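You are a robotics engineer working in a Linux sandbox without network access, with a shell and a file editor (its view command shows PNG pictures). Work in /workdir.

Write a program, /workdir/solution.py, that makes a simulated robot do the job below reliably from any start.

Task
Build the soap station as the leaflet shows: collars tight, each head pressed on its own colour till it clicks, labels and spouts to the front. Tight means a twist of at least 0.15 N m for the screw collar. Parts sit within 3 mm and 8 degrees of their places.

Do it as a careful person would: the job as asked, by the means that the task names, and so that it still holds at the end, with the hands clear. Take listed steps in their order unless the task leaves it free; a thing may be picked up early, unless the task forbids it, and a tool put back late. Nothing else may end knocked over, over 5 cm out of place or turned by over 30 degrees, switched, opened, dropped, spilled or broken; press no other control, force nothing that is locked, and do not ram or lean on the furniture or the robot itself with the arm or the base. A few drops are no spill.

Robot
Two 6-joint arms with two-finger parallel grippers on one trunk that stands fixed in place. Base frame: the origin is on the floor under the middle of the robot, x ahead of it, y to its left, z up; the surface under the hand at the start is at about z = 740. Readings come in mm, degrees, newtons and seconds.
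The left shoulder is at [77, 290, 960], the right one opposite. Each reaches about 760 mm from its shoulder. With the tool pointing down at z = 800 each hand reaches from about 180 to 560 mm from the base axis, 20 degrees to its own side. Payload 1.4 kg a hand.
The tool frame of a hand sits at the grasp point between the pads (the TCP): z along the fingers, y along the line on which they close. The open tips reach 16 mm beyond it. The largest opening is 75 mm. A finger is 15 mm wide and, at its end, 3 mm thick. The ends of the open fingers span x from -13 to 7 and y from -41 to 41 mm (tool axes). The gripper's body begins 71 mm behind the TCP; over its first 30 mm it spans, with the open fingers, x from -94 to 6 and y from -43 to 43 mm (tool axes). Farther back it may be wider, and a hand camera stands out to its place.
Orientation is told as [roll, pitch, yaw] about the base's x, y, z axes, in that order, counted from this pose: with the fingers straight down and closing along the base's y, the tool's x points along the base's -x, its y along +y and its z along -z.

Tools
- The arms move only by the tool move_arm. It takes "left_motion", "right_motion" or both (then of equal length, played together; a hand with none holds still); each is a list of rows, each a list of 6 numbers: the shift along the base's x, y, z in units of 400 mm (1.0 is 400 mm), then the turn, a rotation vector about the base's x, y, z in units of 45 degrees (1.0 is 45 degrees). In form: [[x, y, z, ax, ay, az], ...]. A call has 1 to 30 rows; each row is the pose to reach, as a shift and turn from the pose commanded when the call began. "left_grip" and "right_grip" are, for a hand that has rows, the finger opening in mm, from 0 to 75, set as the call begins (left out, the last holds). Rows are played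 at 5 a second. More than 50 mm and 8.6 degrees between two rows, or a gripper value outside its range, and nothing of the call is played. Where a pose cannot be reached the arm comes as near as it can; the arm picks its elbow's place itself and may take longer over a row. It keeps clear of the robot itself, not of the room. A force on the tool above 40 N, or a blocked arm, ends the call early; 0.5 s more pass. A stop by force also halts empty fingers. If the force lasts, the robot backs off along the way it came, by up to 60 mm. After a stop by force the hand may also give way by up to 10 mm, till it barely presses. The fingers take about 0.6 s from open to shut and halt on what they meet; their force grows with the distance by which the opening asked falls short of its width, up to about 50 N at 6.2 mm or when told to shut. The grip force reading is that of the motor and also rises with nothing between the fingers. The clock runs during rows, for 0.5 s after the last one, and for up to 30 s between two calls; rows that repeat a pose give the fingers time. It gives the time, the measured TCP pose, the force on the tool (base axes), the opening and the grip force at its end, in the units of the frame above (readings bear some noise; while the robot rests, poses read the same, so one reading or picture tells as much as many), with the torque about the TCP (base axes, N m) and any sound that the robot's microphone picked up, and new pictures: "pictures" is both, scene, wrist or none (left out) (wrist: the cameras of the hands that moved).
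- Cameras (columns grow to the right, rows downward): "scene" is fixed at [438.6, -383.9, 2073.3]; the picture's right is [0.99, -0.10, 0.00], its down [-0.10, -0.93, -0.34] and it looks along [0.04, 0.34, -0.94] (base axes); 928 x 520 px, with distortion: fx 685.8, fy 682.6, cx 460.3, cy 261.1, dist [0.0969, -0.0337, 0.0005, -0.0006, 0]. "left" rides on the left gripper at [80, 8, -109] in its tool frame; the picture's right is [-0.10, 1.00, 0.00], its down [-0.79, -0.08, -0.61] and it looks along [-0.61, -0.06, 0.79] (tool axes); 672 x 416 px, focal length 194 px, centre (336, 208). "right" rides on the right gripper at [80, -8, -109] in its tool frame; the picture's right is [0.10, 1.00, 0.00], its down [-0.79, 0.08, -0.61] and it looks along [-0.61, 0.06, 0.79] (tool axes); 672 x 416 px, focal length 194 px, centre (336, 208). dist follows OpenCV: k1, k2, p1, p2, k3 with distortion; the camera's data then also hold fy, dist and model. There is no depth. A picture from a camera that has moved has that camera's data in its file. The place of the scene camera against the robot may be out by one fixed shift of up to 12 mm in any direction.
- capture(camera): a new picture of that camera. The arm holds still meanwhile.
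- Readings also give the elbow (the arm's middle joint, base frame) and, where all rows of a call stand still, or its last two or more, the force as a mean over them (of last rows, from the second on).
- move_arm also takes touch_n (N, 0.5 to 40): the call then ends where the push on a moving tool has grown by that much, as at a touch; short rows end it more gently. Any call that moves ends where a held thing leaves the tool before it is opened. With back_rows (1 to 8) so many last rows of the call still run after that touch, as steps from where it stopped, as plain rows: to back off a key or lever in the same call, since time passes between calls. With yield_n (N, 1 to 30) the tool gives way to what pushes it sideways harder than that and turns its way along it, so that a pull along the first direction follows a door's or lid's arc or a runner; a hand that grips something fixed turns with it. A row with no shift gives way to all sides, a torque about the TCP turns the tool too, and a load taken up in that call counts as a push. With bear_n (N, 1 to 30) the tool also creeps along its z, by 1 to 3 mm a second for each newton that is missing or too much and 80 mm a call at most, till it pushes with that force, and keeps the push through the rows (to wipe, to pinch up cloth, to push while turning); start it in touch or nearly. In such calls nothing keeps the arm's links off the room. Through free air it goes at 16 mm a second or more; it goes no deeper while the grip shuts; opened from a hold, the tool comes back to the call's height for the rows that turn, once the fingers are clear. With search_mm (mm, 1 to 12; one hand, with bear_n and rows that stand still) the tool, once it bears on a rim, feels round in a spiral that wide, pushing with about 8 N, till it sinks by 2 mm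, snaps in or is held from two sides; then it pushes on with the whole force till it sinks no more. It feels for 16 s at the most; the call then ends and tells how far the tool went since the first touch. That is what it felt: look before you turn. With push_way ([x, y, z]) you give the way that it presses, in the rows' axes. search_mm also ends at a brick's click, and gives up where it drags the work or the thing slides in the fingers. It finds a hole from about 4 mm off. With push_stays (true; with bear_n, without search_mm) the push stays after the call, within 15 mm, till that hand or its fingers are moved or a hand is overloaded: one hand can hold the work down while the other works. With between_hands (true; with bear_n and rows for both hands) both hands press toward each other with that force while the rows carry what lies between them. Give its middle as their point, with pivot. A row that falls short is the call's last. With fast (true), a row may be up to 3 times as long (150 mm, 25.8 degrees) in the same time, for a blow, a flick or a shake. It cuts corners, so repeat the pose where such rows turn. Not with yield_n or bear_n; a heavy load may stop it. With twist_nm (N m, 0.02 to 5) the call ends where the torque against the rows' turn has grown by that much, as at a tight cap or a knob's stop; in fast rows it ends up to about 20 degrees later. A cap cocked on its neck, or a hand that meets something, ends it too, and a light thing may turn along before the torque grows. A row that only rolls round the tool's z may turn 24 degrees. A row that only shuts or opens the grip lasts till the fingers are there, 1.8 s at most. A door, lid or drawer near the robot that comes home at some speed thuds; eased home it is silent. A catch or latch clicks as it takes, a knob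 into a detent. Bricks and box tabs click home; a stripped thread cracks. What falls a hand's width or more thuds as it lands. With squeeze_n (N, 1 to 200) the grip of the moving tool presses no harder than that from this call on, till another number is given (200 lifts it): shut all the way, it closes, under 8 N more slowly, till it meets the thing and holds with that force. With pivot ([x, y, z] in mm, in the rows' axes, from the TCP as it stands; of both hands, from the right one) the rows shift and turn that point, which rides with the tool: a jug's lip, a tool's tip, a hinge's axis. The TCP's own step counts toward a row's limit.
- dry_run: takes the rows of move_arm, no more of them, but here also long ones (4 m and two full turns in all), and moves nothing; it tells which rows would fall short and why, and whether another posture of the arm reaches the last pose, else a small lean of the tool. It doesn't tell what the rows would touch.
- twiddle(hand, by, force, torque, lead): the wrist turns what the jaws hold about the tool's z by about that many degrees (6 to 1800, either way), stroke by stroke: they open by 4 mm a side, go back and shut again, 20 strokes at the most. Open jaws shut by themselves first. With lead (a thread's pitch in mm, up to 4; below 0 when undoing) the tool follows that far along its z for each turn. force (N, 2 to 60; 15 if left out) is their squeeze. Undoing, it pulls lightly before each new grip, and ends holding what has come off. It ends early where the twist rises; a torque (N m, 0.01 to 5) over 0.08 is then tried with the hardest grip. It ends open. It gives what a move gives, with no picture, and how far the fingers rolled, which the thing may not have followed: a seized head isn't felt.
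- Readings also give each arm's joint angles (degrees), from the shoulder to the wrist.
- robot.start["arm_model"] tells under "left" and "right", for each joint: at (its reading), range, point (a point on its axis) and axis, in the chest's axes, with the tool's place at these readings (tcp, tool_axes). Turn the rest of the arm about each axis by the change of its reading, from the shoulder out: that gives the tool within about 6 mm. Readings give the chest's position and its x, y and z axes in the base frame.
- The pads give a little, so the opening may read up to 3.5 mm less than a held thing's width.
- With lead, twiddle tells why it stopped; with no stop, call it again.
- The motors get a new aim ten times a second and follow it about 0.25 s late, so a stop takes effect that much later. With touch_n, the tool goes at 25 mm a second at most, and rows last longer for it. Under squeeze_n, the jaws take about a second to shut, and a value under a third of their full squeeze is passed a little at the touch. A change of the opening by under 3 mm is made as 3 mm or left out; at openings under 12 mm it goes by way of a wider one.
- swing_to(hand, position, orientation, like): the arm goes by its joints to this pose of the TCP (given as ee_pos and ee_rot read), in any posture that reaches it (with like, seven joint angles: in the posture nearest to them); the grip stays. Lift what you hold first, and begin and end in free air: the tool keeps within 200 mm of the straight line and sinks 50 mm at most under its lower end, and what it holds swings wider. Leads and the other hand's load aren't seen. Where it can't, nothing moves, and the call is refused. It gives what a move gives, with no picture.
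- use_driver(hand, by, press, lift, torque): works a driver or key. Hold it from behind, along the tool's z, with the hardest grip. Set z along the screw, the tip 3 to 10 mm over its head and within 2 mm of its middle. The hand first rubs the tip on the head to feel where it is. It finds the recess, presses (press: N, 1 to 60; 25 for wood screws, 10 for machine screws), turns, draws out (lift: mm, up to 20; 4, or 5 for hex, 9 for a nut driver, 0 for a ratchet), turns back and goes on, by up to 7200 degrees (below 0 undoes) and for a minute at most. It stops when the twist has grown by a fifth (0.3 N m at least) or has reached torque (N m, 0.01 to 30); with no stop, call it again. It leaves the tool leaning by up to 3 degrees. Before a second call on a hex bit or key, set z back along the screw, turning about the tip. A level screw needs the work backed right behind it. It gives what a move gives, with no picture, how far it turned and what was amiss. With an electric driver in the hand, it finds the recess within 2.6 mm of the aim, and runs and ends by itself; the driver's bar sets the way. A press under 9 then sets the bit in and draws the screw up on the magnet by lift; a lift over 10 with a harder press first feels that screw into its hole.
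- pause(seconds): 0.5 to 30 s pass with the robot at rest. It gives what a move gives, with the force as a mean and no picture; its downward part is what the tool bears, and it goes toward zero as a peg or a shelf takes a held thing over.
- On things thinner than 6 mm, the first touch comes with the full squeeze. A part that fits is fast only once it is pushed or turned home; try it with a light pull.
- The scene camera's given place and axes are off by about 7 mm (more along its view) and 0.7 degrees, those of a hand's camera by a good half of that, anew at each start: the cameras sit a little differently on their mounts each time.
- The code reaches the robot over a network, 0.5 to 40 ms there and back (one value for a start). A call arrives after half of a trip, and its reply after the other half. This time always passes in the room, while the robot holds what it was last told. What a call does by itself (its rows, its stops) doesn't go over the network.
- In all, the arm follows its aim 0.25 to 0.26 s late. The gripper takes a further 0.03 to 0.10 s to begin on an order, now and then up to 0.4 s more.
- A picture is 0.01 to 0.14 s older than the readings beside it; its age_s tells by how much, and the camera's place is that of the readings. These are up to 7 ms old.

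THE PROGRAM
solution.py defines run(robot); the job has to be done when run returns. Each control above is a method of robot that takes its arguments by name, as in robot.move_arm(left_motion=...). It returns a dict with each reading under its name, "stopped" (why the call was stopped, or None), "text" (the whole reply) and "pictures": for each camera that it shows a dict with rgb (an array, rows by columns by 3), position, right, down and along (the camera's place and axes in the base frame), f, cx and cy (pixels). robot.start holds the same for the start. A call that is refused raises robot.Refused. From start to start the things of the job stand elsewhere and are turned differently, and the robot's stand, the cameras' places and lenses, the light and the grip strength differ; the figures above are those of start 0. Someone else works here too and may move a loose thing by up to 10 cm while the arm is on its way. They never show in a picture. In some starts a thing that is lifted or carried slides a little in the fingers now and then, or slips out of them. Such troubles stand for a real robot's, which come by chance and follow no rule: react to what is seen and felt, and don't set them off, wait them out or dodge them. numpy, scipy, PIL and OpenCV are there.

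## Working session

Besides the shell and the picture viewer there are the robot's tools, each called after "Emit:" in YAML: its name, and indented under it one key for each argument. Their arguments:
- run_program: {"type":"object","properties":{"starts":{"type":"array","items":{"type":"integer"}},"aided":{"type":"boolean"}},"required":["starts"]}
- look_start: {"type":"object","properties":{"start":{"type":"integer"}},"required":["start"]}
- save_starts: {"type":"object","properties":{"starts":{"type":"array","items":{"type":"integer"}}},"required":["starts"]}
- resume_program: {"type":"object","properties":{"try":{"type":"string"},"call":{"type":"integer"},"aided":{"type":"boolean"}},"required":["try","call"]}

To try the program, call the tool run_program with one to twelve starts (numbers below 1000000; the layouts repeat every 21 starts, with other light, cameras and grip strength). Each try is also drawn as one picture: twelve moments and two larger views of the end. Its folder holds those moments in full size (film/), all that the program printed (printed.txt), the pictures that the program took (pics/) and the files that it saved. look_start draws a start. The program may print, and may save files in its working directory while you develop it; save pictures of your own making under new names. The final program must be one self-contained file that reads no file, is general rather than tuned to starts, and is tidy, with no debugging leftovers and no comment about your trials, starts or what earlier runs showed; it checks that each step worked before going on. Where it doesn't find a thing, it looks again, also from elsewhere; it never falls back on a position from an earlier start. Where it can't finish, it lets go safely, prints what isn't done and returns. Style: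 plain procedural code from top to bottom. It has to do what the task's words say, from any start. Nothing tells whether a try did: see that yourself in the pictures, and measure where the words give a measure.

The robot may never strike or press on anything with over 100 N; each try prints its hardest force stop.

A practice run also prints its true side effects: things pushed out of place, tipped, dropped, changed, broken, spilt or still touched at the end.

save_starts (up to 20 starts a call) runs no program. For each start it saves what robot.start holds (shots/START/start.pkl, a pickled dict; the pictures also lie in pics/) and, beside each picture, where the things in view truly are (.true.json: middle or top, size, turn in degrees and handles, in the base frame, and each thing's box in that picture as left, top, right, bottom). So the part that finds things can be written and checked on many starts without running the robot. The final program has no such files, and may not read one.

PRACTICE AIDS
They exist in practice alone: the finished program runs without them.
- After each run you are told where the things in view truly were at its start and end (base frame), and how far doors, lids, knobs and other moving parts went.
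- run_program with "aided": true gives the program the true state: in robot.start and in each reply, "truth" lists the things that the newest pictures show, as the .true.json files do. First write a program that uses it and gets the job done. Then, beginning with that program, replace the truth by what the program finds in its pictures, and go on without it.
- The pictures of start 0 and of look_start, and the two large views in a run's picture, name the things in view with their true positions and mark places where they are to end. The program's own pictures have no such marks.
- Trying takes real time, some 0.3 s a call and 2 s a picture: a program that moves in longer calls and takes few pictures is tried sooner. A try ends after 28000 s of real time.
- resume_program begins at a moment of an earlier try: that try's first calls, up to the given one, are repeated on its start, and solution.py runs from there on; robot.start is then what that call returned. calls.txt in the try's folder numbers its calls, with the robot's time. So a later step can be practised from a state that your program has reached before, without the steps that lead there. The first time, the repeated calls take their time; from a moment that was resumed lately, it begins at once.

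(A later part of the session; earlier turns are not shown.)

```bash
cd /workdir; cat src/20_shapes.py src/30_fit.py
```

```text
# ---------------------------------------------------------------- shapes

FLOOR = 12.0          # the holder's floor above the table
PITCH = 75.0          # from one pocket to the next
NECK_TOP = 118.0      # above a bottle's foot
BAR_HOLE = 13.3
BAR_SEAT = 102.0      # the posts' shoulders above the table


def solid(corners, paint, step=3.0, holes=()):
    """A convex solid with points along its edges and the normals of the faces that meet there.

    Holes, as (x, radius), go right through it along z.
    """
    corners = np.array(corners, float)
    hull = ConvexHull(corners)
    samples = []
    for face, (triangle, neighbours) in enumerate(zip(hull.simplices, hull.neighbors)):
        for k, other in enumerate(neighbours):
            first, second = hull.equations[face, :3], hull.equations[other, :3]
            if other > face and first @ second < 0.9999:
                a, b = corners[np.delete(triangle, k)]
                length = np.linalg.norm(b - a)
                count = max(1, round(length / step))
                samples += [np.r_[a + (b - a) * (i + 0.5) / count, (b - a) / length, first, second, length / count]
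                            for i in range(count)]
    for (x, radius), (z, up) in itertools.product(holes, ((corners[:, 2].min(), -1), (corners[:, 2].max(), 1))):
        count = round(radius * 5)
        for c, s in ((math.cos(a), math.sin(a)) for a in np.arange(count) * 2 * math.pi / count):
            samples.append(np.r_[x + radius * c, radius * s, z, -s, c, 0, 0, 0, up, -c, -s, 0, 2 * math.pi / 5])
    samples = np.array(samples)
    middle = (corners.min(0) + corners.max(0)) / 2
    return dict(paint=paint, holes=holes, corners=corners[hull.vertices], planes=np.unique(hull.equations.round(6), axis=0),
                middle=middle, radius=np.linalg.norm(corners - middle, axis=1).max(), points=samples[:, :3],
                tangents=samples[:, 3:6], first=samples[:, 6:9], second=samples[:, 9:12], lengths=samples[:, 12])


def box(xs, ys, zs, paint):
    return solid(list(itertools.product(xs, ys, zs)), paint)


def lathe(profile, paint, x=0.0, y=0.0, sides=20):
    """A round solid from (radius, height) pairs."""
    widen = 2 / (1 + math.cos(math.pi / sides))
    return solid([(x + widen * r * math.cos(a), y + widen * r * math.sin(a), z) for r, z in profile
                  for a in np.arange(sides) * 2 * math.pi / sides], paint, 2.0)


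def disc(radius, z, paint, x=0.0):
    return lathe([(radius, z), (radius, z + 0.1)], paint, x)


def holder_shape():
    """The front, with the name plates, is towards -y."""
    shape = [box((-136.5, 136.5), (-42.8, 42.8), (FLOOR - 0.3, FLOOR), 'steel')]
    wall = [(25.2, FLOOR), (29.5, FLOOR), (29.5, FLOOR + 24.1), (25.2, FLOOR + 21.6)]
    for x, colour in zip((-PITCH, 0, PITCH), COLOURS):
        for yaw in (0, 90, 180, 270):
            shape.append(solid(moved(shift(x) @ turn('z', yaw), [(u, s * u, z) for u, z in wall for s in (-1, 1)]),
                               'black'))
        shape.append(box((x - 23.3, x + 23.3), (-29.8, -29.5), (FLOOR + 1.5, FLOOR + 18), colour))
    for x in (-122, 122):
        shape.append(lathe([(7, FLOOR), (7, BAR_SEAT)], 'post', x))
        shape.append(lathe([(4, BAR_SEAT), (4, 116.3), (2, 118.3)], 'post', x))
    return shape


def bottle_shape(colour):
    """The label is towards -y."""
    corner = [(21 + 3 * math.cos(a) - inset, 21 + 3 * math.sin(a) - inset, z) for a in np.radians([0, 45, 90])
              for z, inset in ((0, 1.5), (2, 0), (87.5, 0), (89.5, 1.5))]
    return [solid(np.vstack([moved(turn('z', yaw), corner) for yaw in (0, 90, 180, 270)]), colour),
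            lathe([(12, 89.5), (12, NECK_TOP + 0.3)], colour), disc(8.2, NECK_TOP + 0.3, 'hole'),
            box((-19.5, 19.5), (-24.2, -24), (33, 77), 'label')]


def insert_shape():
    """Heights count from the underside of the flange."""
    return [lathe([(11.8, 0), (11.8, 2)], 'white'), lathe([(6.5, 2), (6.5, 18.3)], 'white'),
            lathe([(3.4, 18.3), (3.4, 31.3)], 'white'), lathe([(7, -30), (7, 0)], 'white'),
            lathe([(2.5, -95), (2.5, -30)], 'white')]


def collar_shape():
    return [lathe([(16.5, 0), (16.5, 17), (15.7, 18)], 'chrome'), disc(15.7, 18, 'mirror'), disc(7.3, 18.1, 'bore')]


def head_shape(colour):
    """The spout is towards -y."""
    return [lathe([(11.4, 0), (11.4, 10)], colour), lathe([(13.5, 10), (13.5, 16.7), (12.5, 17.7)], colour),
            box((-4, 4), (-40, 0), (12.3, 16.8), colour)]


def bar_shape():
    return [solid(list(itertools.product((-135, 135), (-21, 21), (0, 10.9))), 'black',
                  holes=[(x, BAR_HOLE) for x in (-PITCH, 0, PITCH)])]


def block_shape():
    return [box((-90, 90), (-27.5, 27.5), (0, 100), 'wood')]


# The room that each kind takes up, as upright prisms with rounded corners:
# x, y, half length, half width, corner radius, bottom, top.
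BULK = dict(
    holder=[(0, 0, 137, 43, 0, 0, FLOOR), (0, 0, 105, 30, 0, 0, 37),
            (-122, 0, 7, 7, 7, 0, BAR_SEAT), (122, 0, 7, 7, 7, 0, BAR_SEAT),
            (-122, 0, 4, 4, 4, 0, 119), (122, 0, 4, 4, 4, 0, 119)],
    bottle=[(0, 0, 24, 24, 3, 0, 89.5), (0, 0, 12, 12, 12, 0, NECK_TOP)],
    bar=[(0, 0, 135, 21, 0, 0, 11)],
    block=[(0, 0, 90, 27.5, 0, 0, 100)],
    insert=[(0, 0, 12, 12, 12, 0, 2), (0, 0, 6.5, 6.5, 6.5, -95, 18.5), (0, 0, 3.5, 3.5, 3.5, 0, 31.5)],
    collar=[(0, 0, 16.5, 16.5, 16.5, 0, 18)],
    head=[(0, 0, 13.5, 13.5, 13.5, 0, 18), (0, -20, 4, 20, 0, 12, 17)])

# A finger from its tip back, as (z, least x, thickness); its flat side is at x = 7.5.
FINGER = ((17, -7, 2.5), (-13, -28, 6.5), (-54, -88, 24), (-71, -92, 24))

# The fingers' outlines as the left hand's camera sees them, in the tool's axes with the jaws shut.
FINGER_OUTLINES = {
    -1: [(-27.2, -23.7, -61.7), (7.3, -23.9, -61.6), (7.6, -23.5, -54), (7.6, -6.4, -13.4), (7.3, -2.1, 11.6),
         (5.5, -1.4, 18.5), (-6.7, -0.3, 15.2), (-50.7, -2.7, -34.6)],
    1: [(-42, 1, -25.2), (-7.1, -0.7, 14.6), (3.6, 0.1, 18), (6.7, 1.4, 14.3), (7.4, 6, -13.5),
        (7.1, 21.6, -50.1), (4.6, 23.5, -68.5), (-37.3, 24.8, -67.5)]}


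def finger_shape(side, grown=0.0):
    return [solid([(x, side * y, z + grown) for z, back, thick in pair for x in (back - grown, 7.5 + grown)
                   for y in (-grown, thick + grown)], 'hand') for pair in zip(FINGER, FINGER[1:])]


def skin(shape, step):
    """Points all over the solids of a shape, about a step apart."""
    points = []
    for piece in shape:
        for a, b, c in piece['corners'][ConvexHull(piece['corners']).simplices]:
            n = int(max(np.linalg.norm(b - a), np.linalg.norm(c - a), np.linalg.norm(c - b)) / step * 2) + 1
            points += [a + (b - a) * i / n + (c - a) * j / n for i in range(n + 1) for j in range(n + 1 - i)]
    points = np.vstack([piece['corners'] for piece in shape] + [points])
    return points[np.unique(np.round(points / step), axis=0, return_index=True)[1]]


PALM = [box((-94, 8), (-45, 45), (-101, -66), 'hand'), lathe([(31, -240), (31, -101)], 'hand', -44, 0, 10)]
FINGER_MASKS = {side: finger_shape(side, 1.2) for side in (-1, 1)}
FINGER_SKINS = {side: np.vstack([skin(finger_shape(side)[:1], 4), skin(finger_shape(side)[1:], 9)]) for side in (-1, 1)}
PALM_SKINS = {hand: skin(PALM + [box((-15, 75), (3 * s, 13 * s), (-131, -117), 'hand'),
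                                 box((73, 100), (-5 * s, 21 * s), (-131, -103), 'hand')], 13)
              for hand, s in SIDE.items()}


def add_thing(name, kind, pose, colour=None):
    shapes = dict(holder=holder_shape, bottle=bottle_shape, bar=bar_shape, block=block_shape,
                  insert=insert_shape, collar=collar_shape, head=head_shape)
    shape = shapes[kind](colour) if colour else shapes[kind]()
    THINGS[name] = dict(name=name, kind=kind, colour=colour, shape=shape, pose=pose, hand=None, fitted=False)
    return THINGS[name]
# ---------------------------------------------------------------- laying shapes on pictures

# Brightness, red less green, and yellow less blue, all relative to the table top.
PAINTS = dict(table=(1, 0, 0), steel=(0.85, 0.04, -0.2), post=(0.9, 0.03, -0.13), black=(0.15, 0, -0.03),
              purple=(0.38, 0.28, -0.18), orange=(0.58, 0.43, 0.56), teal=(0.45, -0.43, -0.33), wood=(0.6, 0.2, 0.3),
              white=(0.95, 0, -0.15), label=(1, 0, -0.1), hand=(0.15, 0, 0), hole=(0.1, 0, 0),
              chrome=(0.8, 0, -0.1), mirror=(0.7, 0, -0.1), bore=(0.15, 0, 0))
CHANGEABLE = ('post', 'white', 'chrome', 'mirror', 'bore')   # may look lighter or darker than their surroundings
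TONE_WEIGHTS = np.array([1, 2, 2.0])


def project(view, points):
    """Pixels for points in the camera's axes."""
    return points[..., :2] / np.maximum(points[..., 2:], 1e-3) * view['f'] + view['centre']


def rays(view, pixels):
    return np.c_[(pixels - view['centre']) / view['f'], np.ones(len(pixels))]


def sample(image, pixels):
    pixels = pixels.astype(np.float32)
    return cv2.remap(image, pixels[..., 0], pixels[..., 1], cv2.INTER_LINEAR, borderMode=cv2.BORDER_REPLICATE)


def tones_of(rgb):
    """The picture in the tones of PAINTS. The table is the bright, yellowish bulk of its upper half."""
    some = rgb[2:len(rgb) // 2, 2::4].reshape(-1, 3).astype(np.float32)
    some = some[some.sum(1) >= np.median(some.sum(1))]
    yellow = (some[:, 0] + some[:, 1]) / 2 / (some[:, 2] + 1)
    low, high = np.percentile(yellow, (40, 85))
    c = rgb / np.maximum(np.median(some[(yellow >= low) & (yellow <= high)], axis=0), 1)
    return np.dstack([c.mean(2), c[..., 0] - c[..., 1], (c[..., 0] + c[..., 1]) / 2 - c[..., 2]]).astype(np.float32)


def make_view(hand, picture):
    """A picture with the readings and the holding that go with it."""
    return dict(hand=hand, tones=tones_of(picture['rgb']), f=picture['f'],
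                centre=np.array([picture['cx'], picture['cy']]) - 0.5, joints=read_joints(hand),
                opening=JOB['reply'][hand + '_opening'], held=ARMS[hand]['held'], grasp=ARMS[hand]['grasp'])


def camera(view):
    arm = ARMS[view['hand']]
    return true_pose(view['hand'], view['joints'], arm['errors']) @ arm['mount']


def hand_pieces(view):
    """The solids of the hand, each with its pose in the camera's axes."""
    T = inverse(ARMS[view['hand']]['mount'])
    return [(T, piece) for piece in PALM] + [(T @ shift(y=side * view['opening'] / 2), piece)
                                             for side in (-1, 1) for piece in FINGER_MASKS[side]]


def surroundings(view, without=()):
    """The solids of the hand and of the known things, each with its pose in the camera's axes."""
    pieces, from_room = hand_pieces(view), inverse(camera(view))
    for name, thing in THINGS.items():
        if name in without:
            continue
        if name == view['held']:
            T = inverse(view['grasp'] @ ARMS[view['hand']]['mount'])
        elif thing['hand'] is None and thing['pose'] is not None:
            T = from_room @ thing['pose']
        else:
            continue
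        pieces += [(T, piece) for piece in thing['shape']]
    return pieces


def cast(directions, pieces):
    """For each ray: the depth and the number of the first piece that it meets, or -1."""
    depth, hit = np.full(len(directions), np.inf), np.full(len(directions), -1)
    units = directions / np.linalg.norm(directions, axis=1, keepdims=True)
    for number, (T, piece) in enumerate(pieces):
        middle = moved(T, piece['middle'])
        near = np.flatnonzero(middle @ middle - (units @ middle) ** 2 < piece['radius'] ** 2)
        if len(near):
            normals = piece['planes'][:, :3] @ T[:3, :3].T
            slope = directions[near] @ normals.T + 1e-12
            at = (normals @ T[:3, 3] - piece['planes'][:, 3]) / slope
            enter, leave = np.where(slope < 0, at, 0).max(1), np.where(slope > 0, at, np.inf).min(1)
            first = (enter < leave) & (enter > 0) & (enter < depth[near])
            for x, radius in piece['holes']:
                ends = [moved(inverse(T), directions[near] * np.minimum(t, 1e4)[:, None]) for t in (enter, leave)]
                first &= np.maximum(*(np.hypot(end[:, 0] - x, end[:, 1]) for end in ends)) > radius
            depth[near[first]], hit[near[first]] = enter[first], number
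    return depth, hit


def across(view, points, tangents):
    """Pixels of points on edges, the edges' normals in the picture, and pixels per mm along them."""
    pixels = project(view, points)
    along = (project(view, points + 0.1 * tangents) - pixels) * 10
    scale = np.linalg.norm(along, axis=1) + 1e-9
    return pixels, np.c_[along[:, 1], -along[:, 0]] / scale[:, None], scale


def in_picture(view, points, border=4):
    pixels = project(view, points)
    height, width = view['tones'].shape[:2]
    return (points[..., 2] > 15) & (np.abs(pixels - (width / 2, height / 2)) < (width / 2 - border, height / 2 - border)).all(-1)


def outline(view, own, others):
    """Points on the visible outlines of the own pieces, with the paints on both sides."""
    found = []
    for number, (T, piece) in enumerate(own):
        sight = inverse(T)[:3, 3] - piece['points']
        rim = ((sight * piece['first']).sum(1) > 0) != ((sight * piece['second']).sum(1) > 0)
        found.append(np.c_[moved(T, piece['points'][rim]), piece['tangents'][rim] @ T[:3, :3].T,
                           (piece['first'] + piece['second'])[rim] @ T[:3, :3].T, piece['lengths'][rim],
                           np.full(rim.sum(), number)])
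    found = np.vstack(found)
    found = found[in_picture(view, found[:, :3])]
    points, outward, numbers = found[:, :3], found[:, 6:9], found[:, 10].astype(int)
    pixels, normals, scale = across(view, points, found[:, 3:6])
    normals *= np.sign(((project(view, points + 0.1 * outward) - pixels) * normals).sum(1))[:, None]
    pieces = own + others
    depth, hit = cast(rays(view, np.vstack([pixels + k * normals for k in (0, -0.7, 0.7, 2)])), pieces)
    paints = np.array([piece['paint'] for _, piece in pieces] + ['table'])
    _, inner, outer, beyond = paints[hit.reshape(4, -1)]
    clear = ((depth[:len(points)] > points[:, 2] - 0.5) & (inner == paints[numbers]) & (outer != inner)
             & (beyond == outer) & (outer != 'hand'))
    edges = dict(points=points, pixels=pixels, normals=normals, inner=inner, outer=outer,
                 weights=np.minimum(found[:, 9] * scale / 3, 1))
    return {key: value[clear] for key, value in edges.items()}


def steps(edges, change):
    """How well changes of tone, several for each edge point, match the paints there; 1 is a fair match."""
    due = np.array([np.subtract(PAINTS[b], PAINTS[a]) for a, b in zip(edges['inner'], edges['outer'])]) * TONE_WEIGHTS
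    size = np.linalg.norm(due, axis=1, keepdims=True) + 1e-6
    signed = np.einsum('nsc,nc->ns', change, due / size * TONE_WEIGHTS) / (0.22 * size + 0.03)
    either = np.isin(edges['inner'], CHANGEABLE) & ~np.isin(edges['outer'], ('black', 'hole'))
    return np.where(either[:, None], np.linalg.norm(change * (1, 1.5, 1.5), axis=2) / 0.11, signed)


def crossings(view, edges, reach):
    """Where along each edge point's normal the picture has a matching edge, and how clearly."""
    offsets = np.arange(-reach - 1.5, reach + 1.6, 0.5)
    normals = edges['normals']
    line = edges['pixels'][:, None] + offsets[None, :, None] * normals[:, None]
    beside = np.c_[-normals[:, 1], normals[:, 0]][:, None]
    tones = sum(sample(view['tones'], line + k * beside) for k in (-1, 0, 1)) / 3
    match = steps(edges, tones[:, 4:] - tones[:, :-4])
    before, here, after = match[:, :-2], match[:, 1:-1], match[:, 2:]
    peak = (here > before) & (here >= after) & (here > 0)
    at = offsets[3:-3] + np.where(peak, 0.25 * (after - before) / np.where(peak, 2 * here - before - after, 1), 0)
    return at, np.where(peak, 1 - 1 / (1 + np.abs(here) ** 3), 0)


def best_slide(view, edges, reach):
    """The shift of the whole outline, in pixels, at which it matches the picture best."""
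    smooth = cv2.GaussianBlur(view['tones'], (0, 0), 1.0)
    slides = np.mgrid[-reach:reach + 0.1:1.5, -reach:reach + 0.1:1.5].reshape(2, -1).T
    outer, inner = (sample(smooth, (edges['pixels'] + k * edges['normals'])[:, None] + slides) for k in (1.5, -1.5))
    return slides[(edges['weights'] @ np.clip(steps(edges, outer - inner), -0.5, 2)).argmax()]


def fit(view, guess, trace, prior, reach=6, slide=0):
    """Adjust a pose in the camera's axes until the outline that trace gives for it lies on the picture's edges.

    Gives the pose, the information on it, the share of the outline that was found, and its length.
    """
    T, stiffness = guess, np.linalg.inv(prior)
    stages = [(reach, (reach / 1.5, reach / 2, reach / 3, reach / 4)), (4, (2, 1.5, 1.2, 1)), (2, (1, 0.8, 0.7, 0.6))]
    for span, widths in ([(slide, ())] if slide else []) + stages:
        edges = trace(T)
        weights, normals = edges['weights'], edges['normals']
        if weights.sum() < 5:
            return dict(pose=guess, information=np.zeros((6, 6)), share=0.0, length=0.0)
        local = moved(inverse(T), edges['points'])
        slopes = np.stack([((project(view, moved(T @ twist(d), local)) - edges['pixels']) * normals).sum(1) * 100
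                           for d in np.eye(6) * 0.01], 1)
        pull, change = stiffness @ untwist(inverse(guess) @ T), np.zeros(6)
        if widths:
            at, clearness = crossings(view, edges, span)
        else:
            weighted = slopes.T * weights / 4
            change = np.linalg.solve(weighted @ slopes + stiffness, weighted @ normals @ best_slide(view, edges, span) - pull)
        for width in np.repeat(widths, 2):
            votes = clearness * np.exp(-0.5 * ((at - (slopes @ change)[:, None]) / width) ** 2)
            total = votes.sum(1)
            weighted = slopes.T * (weights * total / (total + 0.1)) / width ** 2
            change = np.linalg.solve(weighted @ slopes + stiffness, weighted @ ((votes * at).sum(1) / (total + 1e-9)) - pull)
        T = T @ twist(change)
    return dict(pose=T, information=weighted @ slopes, share=float(weights @ np.minimum(total, 1) / weights.sum()),
                length=float(weights.sum()))


def fit_shape(view, shape, guess, prior, others, reach=6, slide=0):
    return fit(view, guess, lambda T: outline(view, [(T, piece) for piece in shape], others), prior, reach, slide)


def fit_thing(view, thing, sigmas, slide=0, guess=None, sway=(0.3, 1.5)):
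    """Fit a thing in the room; sigmas is the doubt about its pose, sway that about the camera's."""
    eye = camera(view)
    guess = inverse(eye) @ (thing['pose'] if guess is None else guess)
    prior = spread(sigmas) + spread(np.repeat(sway, 3), inverse(guess))
    result = fit_shape(view, thing['shape'], guess, prior, surroundings(view, [thing['name']]), slide=slide)
    return dict(result, in_camera=result['pose'], pose=eye @ result['pose'])


# ---------------------------------------------------------------- calibration

def finger_edges(view, T):
    """Points on the outlines of the fingers, for a pose of the tool in the camera's axes."""
    s, points, tangents = SIDE[view['hand']], [], []
    for side, chain in FINGER_OUTLINES.items():
        chain = (np.array(chain) + (0, side * view['opening'] / 2, 0)) * (1, s, 1)
        for a, b in zip(chain, chain[1:]):
            length = np.linalg.norm(b - a)
            count = max(1, int(length / 3))
            points += [a + (b - a) * (i + 0.5) / count for i in range(count)]
            tangents += [(b - a) / length * s] * count
    points = moved(T, points)
    pixels, normals, _ = across(view, points, np.array(tangents) @ T[:3, :3].T)
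    return dict(points=points, pixels=pixels, normals=normals, weights=np.ones(len(points)),
                inner=np.full(len(points), 'hand'), outer=np.full(len(points), 'table'))


def calibrate_mount(hand, views):
    """Find how the camera sits on the hand. The fingers stand out in the mean of several pictures."""
    view = dict(views[-1], tones=np.mean([v['tones'] for v in views], axis=0))
    mount = ARMS[hand]['mount']
    result = fit(view, inverse(mount), lambda T: finger_edges(view, T), spread((0.4, 0.4, 0.4, 3, 3, 5), mount), 20)
    if result['share'] < 0.5:
        raise Trouble(f'the {hand} camera does not show its fingers')
    ARMS[hand]['mount'] = inverse(result['pose'])


ERROR_SIZES = np.array([1, 1, 1, 3, 3, 3, 0.7, 0.7, 0.7, 10, 10, 6, 0.2, 0.2, 0.2, 2, 2, 3])


def calibrate_arms(sightings):
    """Find the arms' errors and the holder's pose from (view, fit of the holder) pairs."""
    start = THINGS['holder']['pose']
    scatter = spread((0.1, 0.1, 0.1, 0.4, 0.4, 0.4))
    roots = [np.linalg.cholesky(np.linalg.inv(np.linalg.inv(result['information'] / 2 + np.eye(6) * 1e-3) + scatter)).T
             for _, result in sightings]

    def unpack(x):
        return dict(left=x[:18], right=x[18:36]), start @ twist((0, 0, x[36], x[37], x[38], 0))

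    def misfit(x):
        errors, holder = unpack(x)
        terms = [x[:36] / np.tile(ERROR_SIZES, 2), x[36:] / 100]
        for (view, result), root in zip(sightings, roots):
            eye = true_pose(view['hand'], view['joints'], errors[view['hand']]) @ ARMS[view['hand']]['mount']
            terms.append(root @ untwist(inverse(eye @ result['in_camera']) @ holder))
        return np.concatenate(terms)

    first = np.r_[ARMS['left']['errors'], ARMS['right']['errors'], 0, 0, 0]
    errors, THINGS['holder']['pose'] = unpack(least_squares(misfit, first, loss='soft_l1', f_scale=2, ftol=1e-4).x)
    for hand in SIDE:
        set_errors(hand, errors[hand])
```

```bash
cd /workdir; cat src/50_motion.py src/60_plan.py
```

```text
# ---------------------------------------------------------------- keeping clear

# The robot's own stand and the foot of each arm.
STAND = [(60, 0, 122, 388, 0, 832, 896), (60, 300, 50, 50, 50, 832, 1010), (60, -300, 50, 50, 50, 832, 1010)]


def hand_points(hand, opening):
    return np.vstack([PALM_SKINS[hand]] + [FINGER_SKINS[side] + (0, side * opening / 2, 0) for side in (-1, 1)])


def gap_to(points, pose, bulk):
    """The least distance from points to a bulk at this pose; below zero they are inside."""
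    local = moved(inverse(pose), points)
    least = np.inf
    for x, y, length, width, radius, bottom, top in bulk:
        u, v = np.abs(local[:, 0] - x) - length + radius, np.abs(local[:, 1] - y) - width + radius
        level = np.hypot(np.maximum(u, 0), np.maximum(v, 0)) + np.minimum(np.maximum(u, v), 0) - radius
        height = np.maximum(bottom - local[:, 2], local[:, 2] - top)
        outside = np.hypot(np.maximum(level, 0), np.maximum(height, 0))
        least = min(least, (outside + np.minimum(np.maximum(level, height), 0)).min())
    return least


def clearance(points, without=()):
    """The least distance from points in the room to the things and the stand; 40 at the most."""
    low, high = points.min(0), points.max(0)
    least = min(40.0, gap_to(points, np.eye(4), STAND)) if low[0] < 225 else 40.0
    for name, thing in THINGS.items():
        if name not in without and thing['hand'] is None and thing['pose'] is not None:
            place = thing['pose'][:3, 3]
            size = 190 if thing['kind'] in ('holder', 'bar', 'block') else 160 if slant(thing['pose']) > 20 else 80
            if low[2] < place[2] + 160 and (np.maximum(low - place, place - high)[:2] < size).all():
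                least = min(least, gap_to(points, thing['pose'], BULK[thing['kind']]))
    return least


def as_polar(hand, T):
    """A tool pose as azimuth and distance from the shoulder, height, yaw from the azimuth, lean and tilt."""
    x, y = T[:2, 3] - shoulder(hand)[:2, 3]
    azimuth, R = math.degrees(math.atan2(y, x)), T @ DOWN
    return np.array([azimuth, math.hypot(x, y), T[2, 3], wrapped(heading(R) - azimuth),
                     math.degrees(math.asin(np.clip(R[2, 0], -1, 1))), math.degrees(math.atan2(R[2, 1], R[2, 2]))])


def from_polar(hand, polar):
    azimuth, distance, z, yaw, lean, tilt = polar
    x, y = moved(shoulder(hand) @ turn('z', azimuth), (distance, 0, 0))[:2]
    return aim((x, y, z), azimuth + yaw, lean, tilt)


def polar_line(hand, a, b):
    """Poses from a to b, both polar, about 20 mm or 4 degrees apart."""
    change = b - a
    length = np.linalg.norm([math.radians(change[0]) * max(a[1], b[1]), change[1], change[2]])
    count = max(1, math.ceil(max(length / 20, np.abs([change[0] + change[3], *change[4:]]).sum() / 4)))
    return [from_polar(hand, a + change * (i + 1) / count) for i in range(count)]


def route(hand, start, goal, opening, load=None, level=False):
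    """Poses that lead from start to goal within reach and clear of everything, or None.

    The load is points on what the hand holds; with level, it is not tipped on the way.
    """
    points = hand_points(hand, opening) if load is None else np.vstack([hand_points(hand, opening), load])

    def room(T):
        there = moved(T, points)
        return min(clearance(there), there[:, 2].min() - TABLE)

    def passable(T):
        wanted = min(18, *(gap - 1.5 + 0.15 * max(0, apart(T, end) - 20) for end, gap in ends))
        return leeway(hand, T) > least_leeway and room(T) > wanted

    def free(p, q):
        poses = polar_line(hand, p, q)
        return all(map(passable, poses[::-4])) and all(map(passable, poses))

    def grow(tree, target):
        """Add a branch towards the target to a list of (polar pose, way to it)."""
        node, way = min(tree, key=lambda item: np.linalg.norm((item[0] - target) * weights))
        share = min(1.0, 120 / (np.linalg.norm((target - node) * weights) + 1e-6))
        new = node + (target - node) * share
        if free(node, new):
            tree.append((new, way + [new]))
            return share == 1 or grow(tree, target)
        return False

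    def search():
        for height, distance in itertools.product(np.arange(min(a[2], b[2]), 1060, 30), (800, 560, 450)):
            way = [a] + [np.r_[end[0], min(end[1], distance), max(end[2], height), end[3:]] for end in (a, b)] + [b]
            if all(free(way[i], way[i + 1]) for i in (0, 2, 1)):
                return way
        low = np.r_[min(a[0], b[0]) - 35, 200, 800, -140, np.minimum(a, b)[4:] - (0 if level else 20, 0)]
        high = np.r_[max(a[0], b[0]) + 35, 680, 1090, 140, np.maximum(a, b)[4:] + (0 if level else 25, 0)]
        trees = [(a, [a])], [(b, [b])]
        for attempt in range(700):
            this, other = trees[attempt % 2], trees[1 - attempt % 2]
            size = len(this)
            target = chance.uniform(low, high)
            if attempt % 3 == 0:
                target = this[0][0] + (target - this[0][0]) * chance.random(6) / 2
            grow(this, np.minimum(target, (np.inf,) * 4 + (86, np.inf)))
            if len(this) > size and grow(other, this[-1][0]):
                return trees[0][-1][1] + trees[1][-1][1][-2::-1]
        return None

    ends = [(start, room(start)), (goal, room(goal))]
    least_leeway = min(2, leeway(hand, start) - 1, leeway(hand, goal) - 1)
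    a, b = as_polar(hand, start), as_polar(hand, goal)
    weights, chance = np.array([7, 1, 1, 2, 3.5, 3.5]), np.random.default_rng(0)
    way = [a, b] if free(a, b) else search()
    if way is None:
        return None
    poses, at = [], 0
    while at < len(way) - 1:
        to = next(i for i in range(len(way) - 1, at, -1) if i == at + 1 or free(way[at], way[i]))
        poses, at = poses + polar_line(hand, way[at], way[to]), to
    return poses


# ---------------------------------------------------------------- moving

def as_row(start, T):
    return np.r_[(T[:3, 3] - start[:3, 3]) / 400, untwist(T @ inverse(start))[:3] / 45]


def command_for(hand, T):
    """The pose to command so that the tool truly comes to this one."""
    command = shoulder(hand) @ forward(hand, joints_for(hand, T)[0])
    trim = ARMS[hand]['trim']
    return shift(*command[:3, 3]) @ twist(trim) @ shift(*-command[:3, 3]) @ command


def play(hand, poses, grip=None, rest=0, step=45.0, **options):
    """Move the tool through these poses, with rows of at most this step. Gives why it stopped, or None."""
    arm, commands = ARMS[hand], []
    for T in poses:
        before = commands[-1] if commands else arm['command']
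        row = as_row(before, command_for(hand, T))
        count = max(1, math.ceil(max(np.linalg.norm(row[:3]) * 400 / step, np.linalg.norm(row[3:]) * 45 / 8.2)))
        for share in np.arange(1, count + 1) / count:
            commands.append(shift(*(before[:3, 3] + row[:3] * 400 * share)) @ twist(np.r_[row[3:] * 45 * share, 0, 0, 0])
                            @ shift(*-before[:3, 3]) @ before)
    if grip is not None:
        options[hand + '_grip'] = float(grip)
    return send(hand, commands + [commands[-1] if commands else arm['command']] * rest, **options)


def send(hand, commands, **options):
    """Give the arm one row for each commanded pose. Gives why it stopped, or None."""
    arm = ARMS[hand]
    while commands:
        rows = [as_row(arm['command'], command) for command in commands[:30]]
        rows = list(itertools.takewhile(lambda row: np.linalg.norm(row[3:]) < 3.7, rows))
        reply = JOB['reply'] = JOB['robot'].move_arm(**{hand + '_motion': [row.tolist() for row in rows]}, **options)
        if reply['stopped']:
            arm['command'], arm['trim'] = read_pose(hand), np.zeros(6)
            return reply['stopped']
        arm['command'], commands = commands[len(rows) - 1], commands[len(rows):]
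    return None


def glide(hand, T, speed=12.0, **options):
    """Move straight to a pose, gently at both ends, at about this many mm a row."""
    arm = ARMS[hand]
    start = true_pose(hand, backward(hand, inverse(shoulder(hand)) @ arm['command'])[0], arm['errors'])
    start = shift(*start[:3, 3]) @ inverse(twist(arm['trim'])) @ shift(*-start[:3, 3]) @ start
    change = untwist(inverse(start) @ T)
    count = 3 + int(max(np.linalg.norm(change[3:]), 3 * np.linalg.norm(change[:3])) / speed)
    return play(hand, [start @ twist(change * (1 - math.cos(math.pi * (i + 1) / count)) / 2) for i in range(count)], **options)


def settle(hand, T, within=0.5, tries=4):
    """Bring the tool to this pose, making up for what the soft joints fall short; its height matters least."""
    arm = ARMS[hand]
    for _ in range(tries):
        row = as_row(tool(hand), T)
        short = np.r_[row[3:] * 45, row[:3] * 400]
        if np.linalg.norm(short[3:5]) < within and abs(short[5]) < 3 * within and np.linalg.norm(short[:3]) < 0.8:
            return
        before = arm['command']
        arm['trim'] = np.clip(arm['trim'] + short * (0.4, 0.4, 0.4, 0.7, 0.7, 0.3), [-3] * 3 + [-12] * 3, [3] * 3 + [12] * 3)
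        change = untwist(inverse(before) @ command_for(hand, T))
        send(hand, [before @ twist(change * share) for share in (0.15, 0.5, 0.85, 1)])


def load_points(hand):
    """Points on what the hand holds, in the tool's axes."""
    arm = ARMS[hand]
    return moved(inverse(arm['grasp']), skin(THINGS[arm['held']]['shape'], 9)) if arm['held'] else None


def travel(hand, goal, grip=None):
    """Go to a pose round whatever is in the way."""
    arm = ARMS[hand]
    opening = max(JOB['reply'][hand + '_opening'], grip or 0)
    level = bool(arm['held']) and THINGS[arm['held']]['kind'] in ('bottle', 'bar')
    poses = route(hand, tool(hand), goal, opening, load_points(hand), level)
    if poses is None:
        raise Trouble(f'the {hand} hand has no free way')
    arm['trim'] = np.zeros(6)
    stopped = play(hand, poses[:1] + poses[1:-2:2] + poses[-2:], grip)
    if stopped:
        raise Trouble(f'the {hand} hand was stopped: {stopped}')


def look(hand):
    return make_view(hand, JOB['robot'].capture(camera=hand)['pictures'][hand])


def begin(robot):
    JOB.update(robot=robot, reply=robot.start)
    THINGS.clear()
    for hand in SIDE:
        picture = robot.start['pictures'][hand]
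        eye = shift(*picture['position'])
        eye[:3, :3] = Rotation.from_matrix(np.array([picture['right'], picture['down'], picture['along']]).T).as_matrix()
        ARMS[hand] = dict(mount=inverse(read_pose(hand)) @ eye, command=read_pose(hand), trim=np.zeros(6),
                          held=None, grasp=None)
        set_errors(hand, np.zeros(18))
# ---------------------------------------------------------------- choosing a grip

LEANS = (0, 10, -10, 20, -20, 30, -30, 40, -40, 50, 60, 70, 78, 85)
LIFT = dict(bottle=70, bar=45, insert=108, collar=35, head=35)      # straight up from where it is taken
HOVER = dict(bottle=36, bar=38, insert=104, collar=42, head=24)     # straight down to where it belongs
BAR_SHORT = 12      # the bar is let go this far up its pins, as the fingertips reach below it


def grip_at(point, yaw, lean, tilt, width, cost, floor=None):
    """A way to take a thing. With a floor, the fingertips come down to just above that height."""
    opening = min(75.0, width + (8 if tilt else 16))
    T = aim(point, yaw, lean, tilt) @ shift(z=-8)
    if floor is not None:
        tips = moved(T, list(itertools.product((-7, 7.5), (-opening / 2 - 2.5, opening / 2 + 2.5), (17,))))
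        T = raised(T, floor - tips[:, 2].min())
    return dict(pose=T, width=width, opening=opening, cost=cost + 0.1 * abs(lean) + 0.6 * abs(tilt))


def grips(kind):
    """The ways to take a thing that stands upright, in its own axes."""
    around, origin = range(0, 360, 15), (0, 0, 0)
    if kind == 'bottle':
        return ([grip_at((0, 0, 68), yaw, lean, 0, 48, 0) for yaw in range(0, 360, 90) for lean in LEANS]
                + [grip_at(origin, yaw, lean, 0, 24, 5, 93.5) for yaw in around for lean in LEANS])
    if kind == 'bar':
        return [grip_at((x, 0, 0), yaw, lean, tilt, 42, abs(x) / 4, -8.5 if tilt else -5) for x in (0, -20, 20)
                for yaw in (0, 180) for lean in LEANS[:10] for tilt in (0, -5, 5, -9, 9, -13, 13, -16, 16, -19, 19)]
    if kind == 'insert':
        return [grip_at(origin, yaw, lean, 0, 13, 0, 4.5) for yaw in range(0, 360, 10) for lean in LEANS]
    if kind == 'collar':
        return [grip_at(origin, yaw, lean, 0, 33, 0, 4.5) for yaw in around for lean in LEANS[:11]]
    return [grip_at(origin, yaw, lean, 0, 27, abs(wrapped(yaw - 90, 180)) / 15, 4.5) for yaw in around
            for lean in LEANS[:11] if abs(wrapped(yaw - 90, 180)) <= 45]


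def reach_cost(hand, T, lift):
    least = min(leeway(hand, T), leeway(hand, raised(T, lift)))
    return 0.02 * max(0, 22 - least) ** 2 if least > 1.5 else math.inf


def room_cost(hand, thing, pose, grip, lift, opening):
    """How cramped the hand is with this grip on a thing at this pose, and on the way straight up."""
    points = moved(pose @ grip['pose'], hand_points(hand, opening))
    palm = points[:len(PALM_SKINS[hand])]
    least = min(palm[:, 2].min() - TABLE - 5, *(clearance(points + (0, 0, up), [thing['name']]) for up in (0, lift / 2, lift)))
    if least < 2.5 or points[:, 2].min() < TABLE + 2.5 or gap_to(points, pose, BULK[thing['kind']]) < 1.5:
        return math.inf
    return 0.15 * max(0, 12 - least) ** 2


def release_opening(grip):
    return min(grip['opening'], grip['width'] + 10)


def grip_cost(hand, thing, pose, grip, placing):
    lift = (HOVER if placing else LIFT)[thing['kind']]
    if placing and thing['kind'] == 'bar':
        pose, lift = raised(pose, BAR_SHORT), lift - BAR_SHORT
    cost = reach_cost(hand, pose @ grip['pose'], lift)
    if cost < math.inf:
        cost += room_cost(hand, thing, pose, grip, lift, release_opening(grip) if placing else grip['opening'])
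    return cost


def goals_like(thing, goal):
    """The poses in which a thing is as good as at this goal."""
    period = dict(bar=180, insert=10, collar=15).get(thing['kind'], 360)
    return [goal @ turn('z', yaw) for yaw in range(0, 360, period)]


def usable(thing, poses, placing):
    """(cost, hand, number of the grip, pose) for the grips that work on a thing at any of these poses."""
    found = [(grip['cost'] / 2 + grip_cost(hand, thing, pose, grip, placing), hand, number, pose) for hand in SIDE
             for number, grip in enumerate(GRIPS[thing['kind']]) for pose in poses]
    return sorted((item for item in found if item[0] < math.inf), key=lambda item: item[0])


def direct_plan(thing, goal):
    """The best (cost, hand, grip, goal) for carrying a thing straight to its goal, or None."""
    best = None
    for cost, hand, number, _ in usable(thing, [thing['pose']], False):
        grip = GRIPS[thing['kind']][number]
        cost += grip['cost'] / 2
        for pose in goals_like(thing, goal):
            if best is None or cost < best[0]:
                total = cost + grip_cost(hand, thing, pose, grip, True) + abs(wrapped(heading(pose) - heading(thing['pose']))) / 400
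                if total < (best[0] if best else math.inf):
                    best = total, hand, grip, pose
    return best


GRIPS = {kind: grips(kind) for kind in LIFT}
```

```bash
cd /workdir; cat build.py dev/aid.py dev/e1.py dev/e2.py dev/off.py dev/log.py dev/m.py dev/z.py
```

```text
import sys,glob
text='\n\n'.join(open(f).read() for f in sorted(glob.glob('/workdir/src/[0-9]*.py')))
open('/workdir/dev/core.py','w').write(text)
for f in sys.argv[1:]: text+='\n\n'+open(f).read()
open('/workdir/solution.py','w').write(text)
import sys,os,time;sys.path.insert(0,'/workdir/dev')
from log import Log
np.set_printoptions(precision=1,suppress=True,linewidth=170)
COL={'soap':'purple','lotion':'orange','gel':'teal'}
def from_truth(ts):
    k=dict(insert=0,collar=0,head=0)
    for t in ts:
        n=t['name'];T=shift(*t['centre'][:2],t['foot_top_z'][0])@turn('z',t['yaw'])
        if n=='soap station holder': add_thing('holder','holder',T)
        elif n=='locking bar': add_thing('bar','bar',T)
        elif n=='pump holder': add_thing('block','block',T)
        elif 'bottle' in n: c=COL[n.split()[0]];add_thing(c+' bottle','bottle',T,c)
        elif n=='pump insert': k['insert']+=1;add_thing(f"insert {k['insert']}",'insert',raised(T,95.5))
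        elif n=='screw collar': k['collar']+=1;add_thing(f"collar {k['collar']}",'collar',T)
        elif n=='pump head': c=COLOURS[k['head']];k['head']+=1;add_thing(c+' head','head',T@shift(y=13.2),c)
def say(tag,hand,T=None):
    r=JOB['reply'];e=''
    if T is not None: row=as_row(T,tool(hand));e=f'err {row[:3]*400} {row[3:]*45}'
    print(JOB['robot'].n,tag,e,'F',r[hand+'_contact_force'],'M',r[hand+'_torque'],'op',r[hand+'_opening'],r[hand+'_grasp_force'],r['stopped'] or '',{k:v for k,v in r.items() if not k.startswith(('left_','right_','chest','pictures','text','stopped','truth','time_s'))} or '',flush=True)
def overlay(view,items,name,sc=2.5):
    im=np.clip(view['tones'][...,0]*190,0,255).astype(np.uint8)
    im=view['rgb'][:,:,::-1] if 'rgb' in view else np.dstack([im]*3)
    im=cv2.resize(np.ascontiguousarray(im[:300,120:560]),None,fx=sc,fy=sc,interpolation=cv2.INTER_CUBIC)
    for own,others in items:
        for u in outline(view,own,others)['pixels']: cv2.circle(im,tuple(np.round(((u-[120,0]+.5)*sc-.5)*16).astype(int)),12,(0,255,0),-1,cv2.LINE_AA,4)
    os.makedirs('ov',exist_ok=True);cv2.imwrite(f'ov/{name}.jpg',im)
_make_view=make_view
def make_view(hand,picture):
    return dict(_make_view(hand,picture),rgb=picture['rgb'],n=getattr(JOB['robot'],'n',0))
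def saved_truth(s):
    import json;ts={}
    for c in('scene','left','right'):
        for t in json.load(open(f'/workdir/shots/{s}/pics/000_{c}.true.json'))['things']: ts[t['name'],tuple(t['centre'])]=t
    from_truth(ts.values())
_say=say
def say(tag,hand,T=None):
    JOB['reply']={k:v for k,v in JOB['reply'].items() if 'allow a turn' not in k};_say(tag,hand,T)
SURVEY=[((300,200,1000),-25,10),((330,330,1000),15,25),((280,420,980),20,0),((370,300,960),-80,10),((400,150,980),-20,30),((340,130,950),10,-5),((400,140,940),-70,-5)]
def survey0():
    views=[]
    for hand,s in SIDE.items():
        for (x,y,z),yaw,lean in SURVEY:
            travel(hand,aim((x,y*s,z),yaw*s,lean));views.append(look(hand))
        travel(hand,aim((260,500*s,980),20*s))
        calibrate_mount(hand,views[-len(SURVEY):])
    seen=[]
    for v in views:
        r=fit_thing(v,THINGS['holder'],(.1,.1,1,3,3,1),slide=24,sway=(3,10))
        pass
        if r['share']>.5 and r['length']>40: seen.append((v,r))
    calibrate_arms(seen)
    for h in SIDE: print(ARMS[h]['errors'])
    print(THINGS['holder']['pose'][:3,3],heading(THINGS['holder']['pose']))
    for v in views:
        r=fit_thing(v,THINGS['holder'],(.1,.1,1,3,3,1))
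        pass
def pieces_of(thing,T): return [(T,p) for p in thing['shape']]
def fit_held(view,sig):
    arm=ARMS[view['hand']];thing=THINGS[view['held']];guess=inverse(view['grasp']@arm['mount'])
    r=fit_shape(view,thing['shape'],guess,spread(sig,view['grasp']),surroundings(view,[thing['name']]))
    return dict(r,grasp=inverse(arm['mount']@r['pose']))
def take0(thing,hand,grip,squeeze=25):
    arm=ARMS[hand];lift=LIFT[thing['kind']]
    travel(hand,raised(thing['pose']@grip['pose'],min(lift,70)),grip['opening']);say('hover',hand,raised(thing['pose']@grip['pose'],min(lift,70)))
    for k,up in enumerate((min(lift,70),0)):
        T=raised(thing['pose']@grip['pose'],up)
        if k: glide(hand,T);say('down',hand,T)
        v=look(hand);r=fit_thing(v,thing,(.3,.3,3,5,5,1.5) if k==0 else (.3,.3,1,2,2,1.5),slide=10*(k==0))
        print('   seen',round(r['share'],2),round(r['length']),untwist(inverse(thing['pose'])@r['pose']))
        overlay(v,[(pieces_of(thing,r['in_camera']),surroundings(v,[thing['name']]))],f"{v['n']:03d}")
        if r['share']>.4: thing['pose']=upright(r['pose'],r['pose'][2,3])
    T=thing['pose']@grip['pose'];glide(hand,T);settle(hand,T);say('settled',hand,T)
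    play(hand,[],grip=0,rest=6,squeeze_n=squeeze);say('shut',hand,T)
    arm.update(held=thing['name'],grasp=inverse(thing['pose'])@tool(hand));thing['hand']=hand
    glide(hand,raised(T,lift));say('lifted',hand,raised(T,lift))
    v=look(hand);r=fit_held(v,(1.5,2,2,2,1,2));print('   held',round(r['share'],2),round(r['length']),untwist(inverse(arm['grasp'])@r['grasp']),'in tool',untwist(inverse(r['grasp'])@arm['grasp']))
    overlay(v,[(pieces_of(thing,r['pose']),surroundings(v,[thing['name']]))],f"{v['n']:03d}")
    arm['grasp']=r['grasp']
def station(view,sig=(.2,.2,.5,1.5,1.5,1)):
    return fit_thing(view,THINGS['holder'],sig)
def hover0(thing,hand,goal,n=2):
    arm=ARMS[hand];local=inverse(THINGS['holder']['pose'])@goal;up=HOVER[thing['kind']]
    T=raised(goal@arm['grasp'],up);travel(hand,T);say('hover',hand,T)
    for k in range(n):
        v=look(hand);r=fit_held(v,(1,1,1,1,.5,1));s=station(v)
        print('   held',round(r['share'],2),round(r['length']),untwist(inverse(r['grasp'])@arm['grasp']),'holder',round(s['share'],2),round(s['length']),untwist(inverse(THINGS['holder']['pose'])@s['pose']))
        overlay(v,[(pieces_of(thing,r['pose']),surroundings(v,[thing['name']])),(pieces_of(THINGS['holder'],s['in_camera']),surroundings(v,['holder']))],f"{v['n']:03d}")
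        arm['grasp']=r['grasp'];goal=s['pose']@local;T=raised(goal@arm['grasp'],up)
        glide(hand,T);say('glide',hand,T);settle(hand,T);say('settled',hand,T)
    return goal
def release0(thing,hand,grip,goal,up=70):
    arm=ARMS[hand]
    play(hand,[],grip=release_opening(grip),rest=3);say('open',hand,goal@arm['grasp'])
    T=raised(goal@arm['grasp'],up);arm.update(held=None,grasp=None);thing.update(hand=None,pose=goal)
    play(hand,[T],rest=1,step=20);v=look(hand);s=station(v);r=fit_thing(v,thing,(1,1,2,1.5,1.5,3))
    print('   after',round(r['share'],2),round(r['length']),untwist(inverse(s['pose'])@r['pose']))
    overlay(v,[(pieces_of(thing,r['in_camera']),surroundings(v,[thing['name']]))],f"{v['n']:03d}")
def save_state(name):
    import pickle;pickle.dump((ARMS,THINGS,JOB['robot'].n),open('/workdir/tmp/'+name+'.pkl','wb'))
def load_state(robot,name):
    import pickle;A,T,n=pickle.load(open('/workdir/tmp/'+name+'.pkl','rb'));ARMS.update(A);THINGS.update(T);JOB.update(robot=robot,reply=robot.start)
def plan0(thing,goal):
    cost,hand,grip,goal=direct_plan(thing,goal);print(thing['name'],hand,round(cost,1),grip['width'],as_polar(hand,thing['pose']@grip['pose']),as_polar(hand,goal@grip['pose']))
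    for h in SIDE:
        P=aim((260,500*SIDE[h],980),20*SIDE[h])
        if h!=hand and apart(tool(h),P)>30: travel(h,P)
    return hand,grip,goal
def run(robot):
    robot=Log(robot);load_state(robot,'s4b')
    thing=THINGS['bar'];hand,grip,goal=plan0(thing,raised(THINGS['holder']['pose'],BAR_SEAT))
    take0(thing,hand,grip,50);goal=hover0(thing,hand,goal)
    for up in(30,22,15,10):
        T=raised(goal@ARMS[hand]['grasp'],up);glide(hand,T,4);say(f'down {up}',hand,T)
    release0(thing,hand,grip,goal)
    thing=THINGS['insert 1'];hand,grip,goal=plan0(thing,THINGS['holder']['pose']@shift(PITCH,0,FLOOR+NECK_TOP))
    take0(thing,hand,grip,30);save_state('s4c');print('calls',robot.n)
"offline helpers"
import sys,pickle,types;sys.path.insert(0,'/workdir/dev');sys.path.insert(0,'/workdir/tmp')
exec(open('/workdir/dev/core.py').read());exec(open('/workdir/dev/aid.py').read());exec(open('/workdir/dev/e1.py').read())
from log import load
from m import montage
def fresh():
    for n,t in list(THINGS.items()): t['shape']=add_thing(n,t['kind'],t['pose'],t['colour'])['shape'];THINGS[n]=t
def view_at(C,n,h):
    k=max(i for i in range(n+1) if h+'_ee_pos' in C[i][3]);JOB['reply']=C[k][3];return dict(make_view(h,C[n][3]['pictures'][h]),n=n)
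def drawn(view,items,box=(120,0,560,300),sc=2,gamma=.7):
    x0,y0,x1,y1=box
    im=cv2.resize(np.ascontiguousarray((255*(view['rgb'][y0:y1,x0:x1,::-1]/255)**gamma).astype(np.uint8)),None,fx=sc,fy=sc,interpolation=cv2.INTER_CUBIC)
    for k,(own,others) in enumerate(items):
        for u in outline(view,own,others)['pixels']: cv2.circle(im,tuple(np.round(((u-[x0,y0]+.5)*sc-.5)*16).astype(int)),14,[(0,255,0),(255,255,0),(0,0,255)][k%3],-1,cv2.LINE_AA,4)
    return im
import os,pickle,time,numpy as np,cv2
class Log:
    "dev wrapper: records each call and reply in calls.pkl"
    def __init__(s,robot):
        s.r=robot;s.start=robot.start;s.Refused=robot.Refused;os.makedirs('im',exist_ok=True);s.f=open('calls.pkl','wb');s.n=0
        s.dump('start',{},robot.start)
    def dump(s,name,kw,rep):
        rep=dict(rep)
        for c,p in rep.get('pictures',{}).items(): cv2.imwrite(f'im/{s.n:03d}_{c}.png',p['rgb'][:,:,::-1],[cv2.IMWRITE_PNG_COMPRESSION,1])
        rep['pictures']={c:{k:v for k,v in p.items() if k!='rgb'} for c,p in rep.get('pictures',{}).items()}
        pickle.dump((s.n,name,kw,rep),s.f);s.f.flush()
    def __getattr__(s,name):
        def f(**kw):
            rep=getattr(s.r,name)(**kw);s.n+=1;s.dump(name,kw,rep);return rep
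        return f
def load(run,rgb=True):
    out=[]
    with open(run+'/calls.pkl','rb') as f:
        while True:
            try: c=pickle.load(f)
            except EOFError: break
            if rgb:
                for cam,p in c[3]['pictures'].items():
                    im=cv2.imread(f'{run}/im/{c[0]:03d}_{cam}.png')
                    if im is not None: p['rgb']=im[:,:,::-1].copy()
            out.append(c)
    return out
#!/usr/bin/env python3
"montage: m.py out cols scale files..."
import sys,cv2,numpy as np,os
def montage(ims,cols,out,scale=1,labels=None):
    ims=[cv2.resize(i,None,fx=scale,fy=scale,interpolation=cv2.INTER_CUBIC if scale>1 else cv2.INTER_AREA) if scale!=1 else i.copy() for i in ims]
    H=max(i.shape[0] for i in ims);W=max(i.shape[1] for i in ims)
    rows=-(-len(ims)//cols);M=np.zeros((rows*H,cols*W,3),np.uint8)
    for k,i in enumerate(ims):
        if labels: cv2.putText(i,str(labels[k]),(4,18),0,.55,(0,0,255),2)
        M[k//cols*H:k//cols*H+i.shape[0],k%cols*W:k%cols*W+i.shape[1]]=i
    cv2.imwrite(out,M)
if __name__=='__main__':
    f=sys.argv[4:]
    montage([cv2.imread(x) for x in f],int(sys.argv[2]),sys.argv[1],float(sys.argv[3]),[os.path.basename(x)[:-4] for x in f])
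#!/usr/bin/env python3
"zoom: z.py out cols scale file:x0,y0,x1,y1 ... (with pixel ticks)"
import sys,cv2,numpy as np
from m import montage
def zoom(im,box,sc):
    x0,y0,x1,y1=box
    c=cv2.resize(im[y0:y1,x0:x1],None,fx=sc,fy=sc,interpolation=cv2.INTER_CUBIC)
    st=10 if sc>=6 else 20
    for x in range(-(-x0//st)*st,x1,st):
        X=int((x-x0+.5)*sc);cv2.line(c,(X,0),(X,6),(255,0,0));cv2.putText(c,str(x),(X-10,17),0,.35,(255,0,0))
    for y in range(-(-y0//st)*st,y1,st):
        Y=int((y-y0+.5)*sc);cv2.line(c,(0,Y),(6,Y),(255,0,0));cv2.putText(c,str(y),(7,Y+4),0,.35,(255,0,0))
    return c
if __name__=='__main__':
    ims=[]
    for a in sys.argv[4:]:
        f,b=a.split(':');g=1
        im=cv2.imread(f);b=b.split(',')
        if len(b)>4: im=(255*(im/255.)**float(b[4])).astype(np.uint8)
        ims.append(zoom(im,[int(v) for v in b[:4]],float(sys.argv[3])))
    montage(ims,int(sys.argv[2]),sys.argv[1])
```

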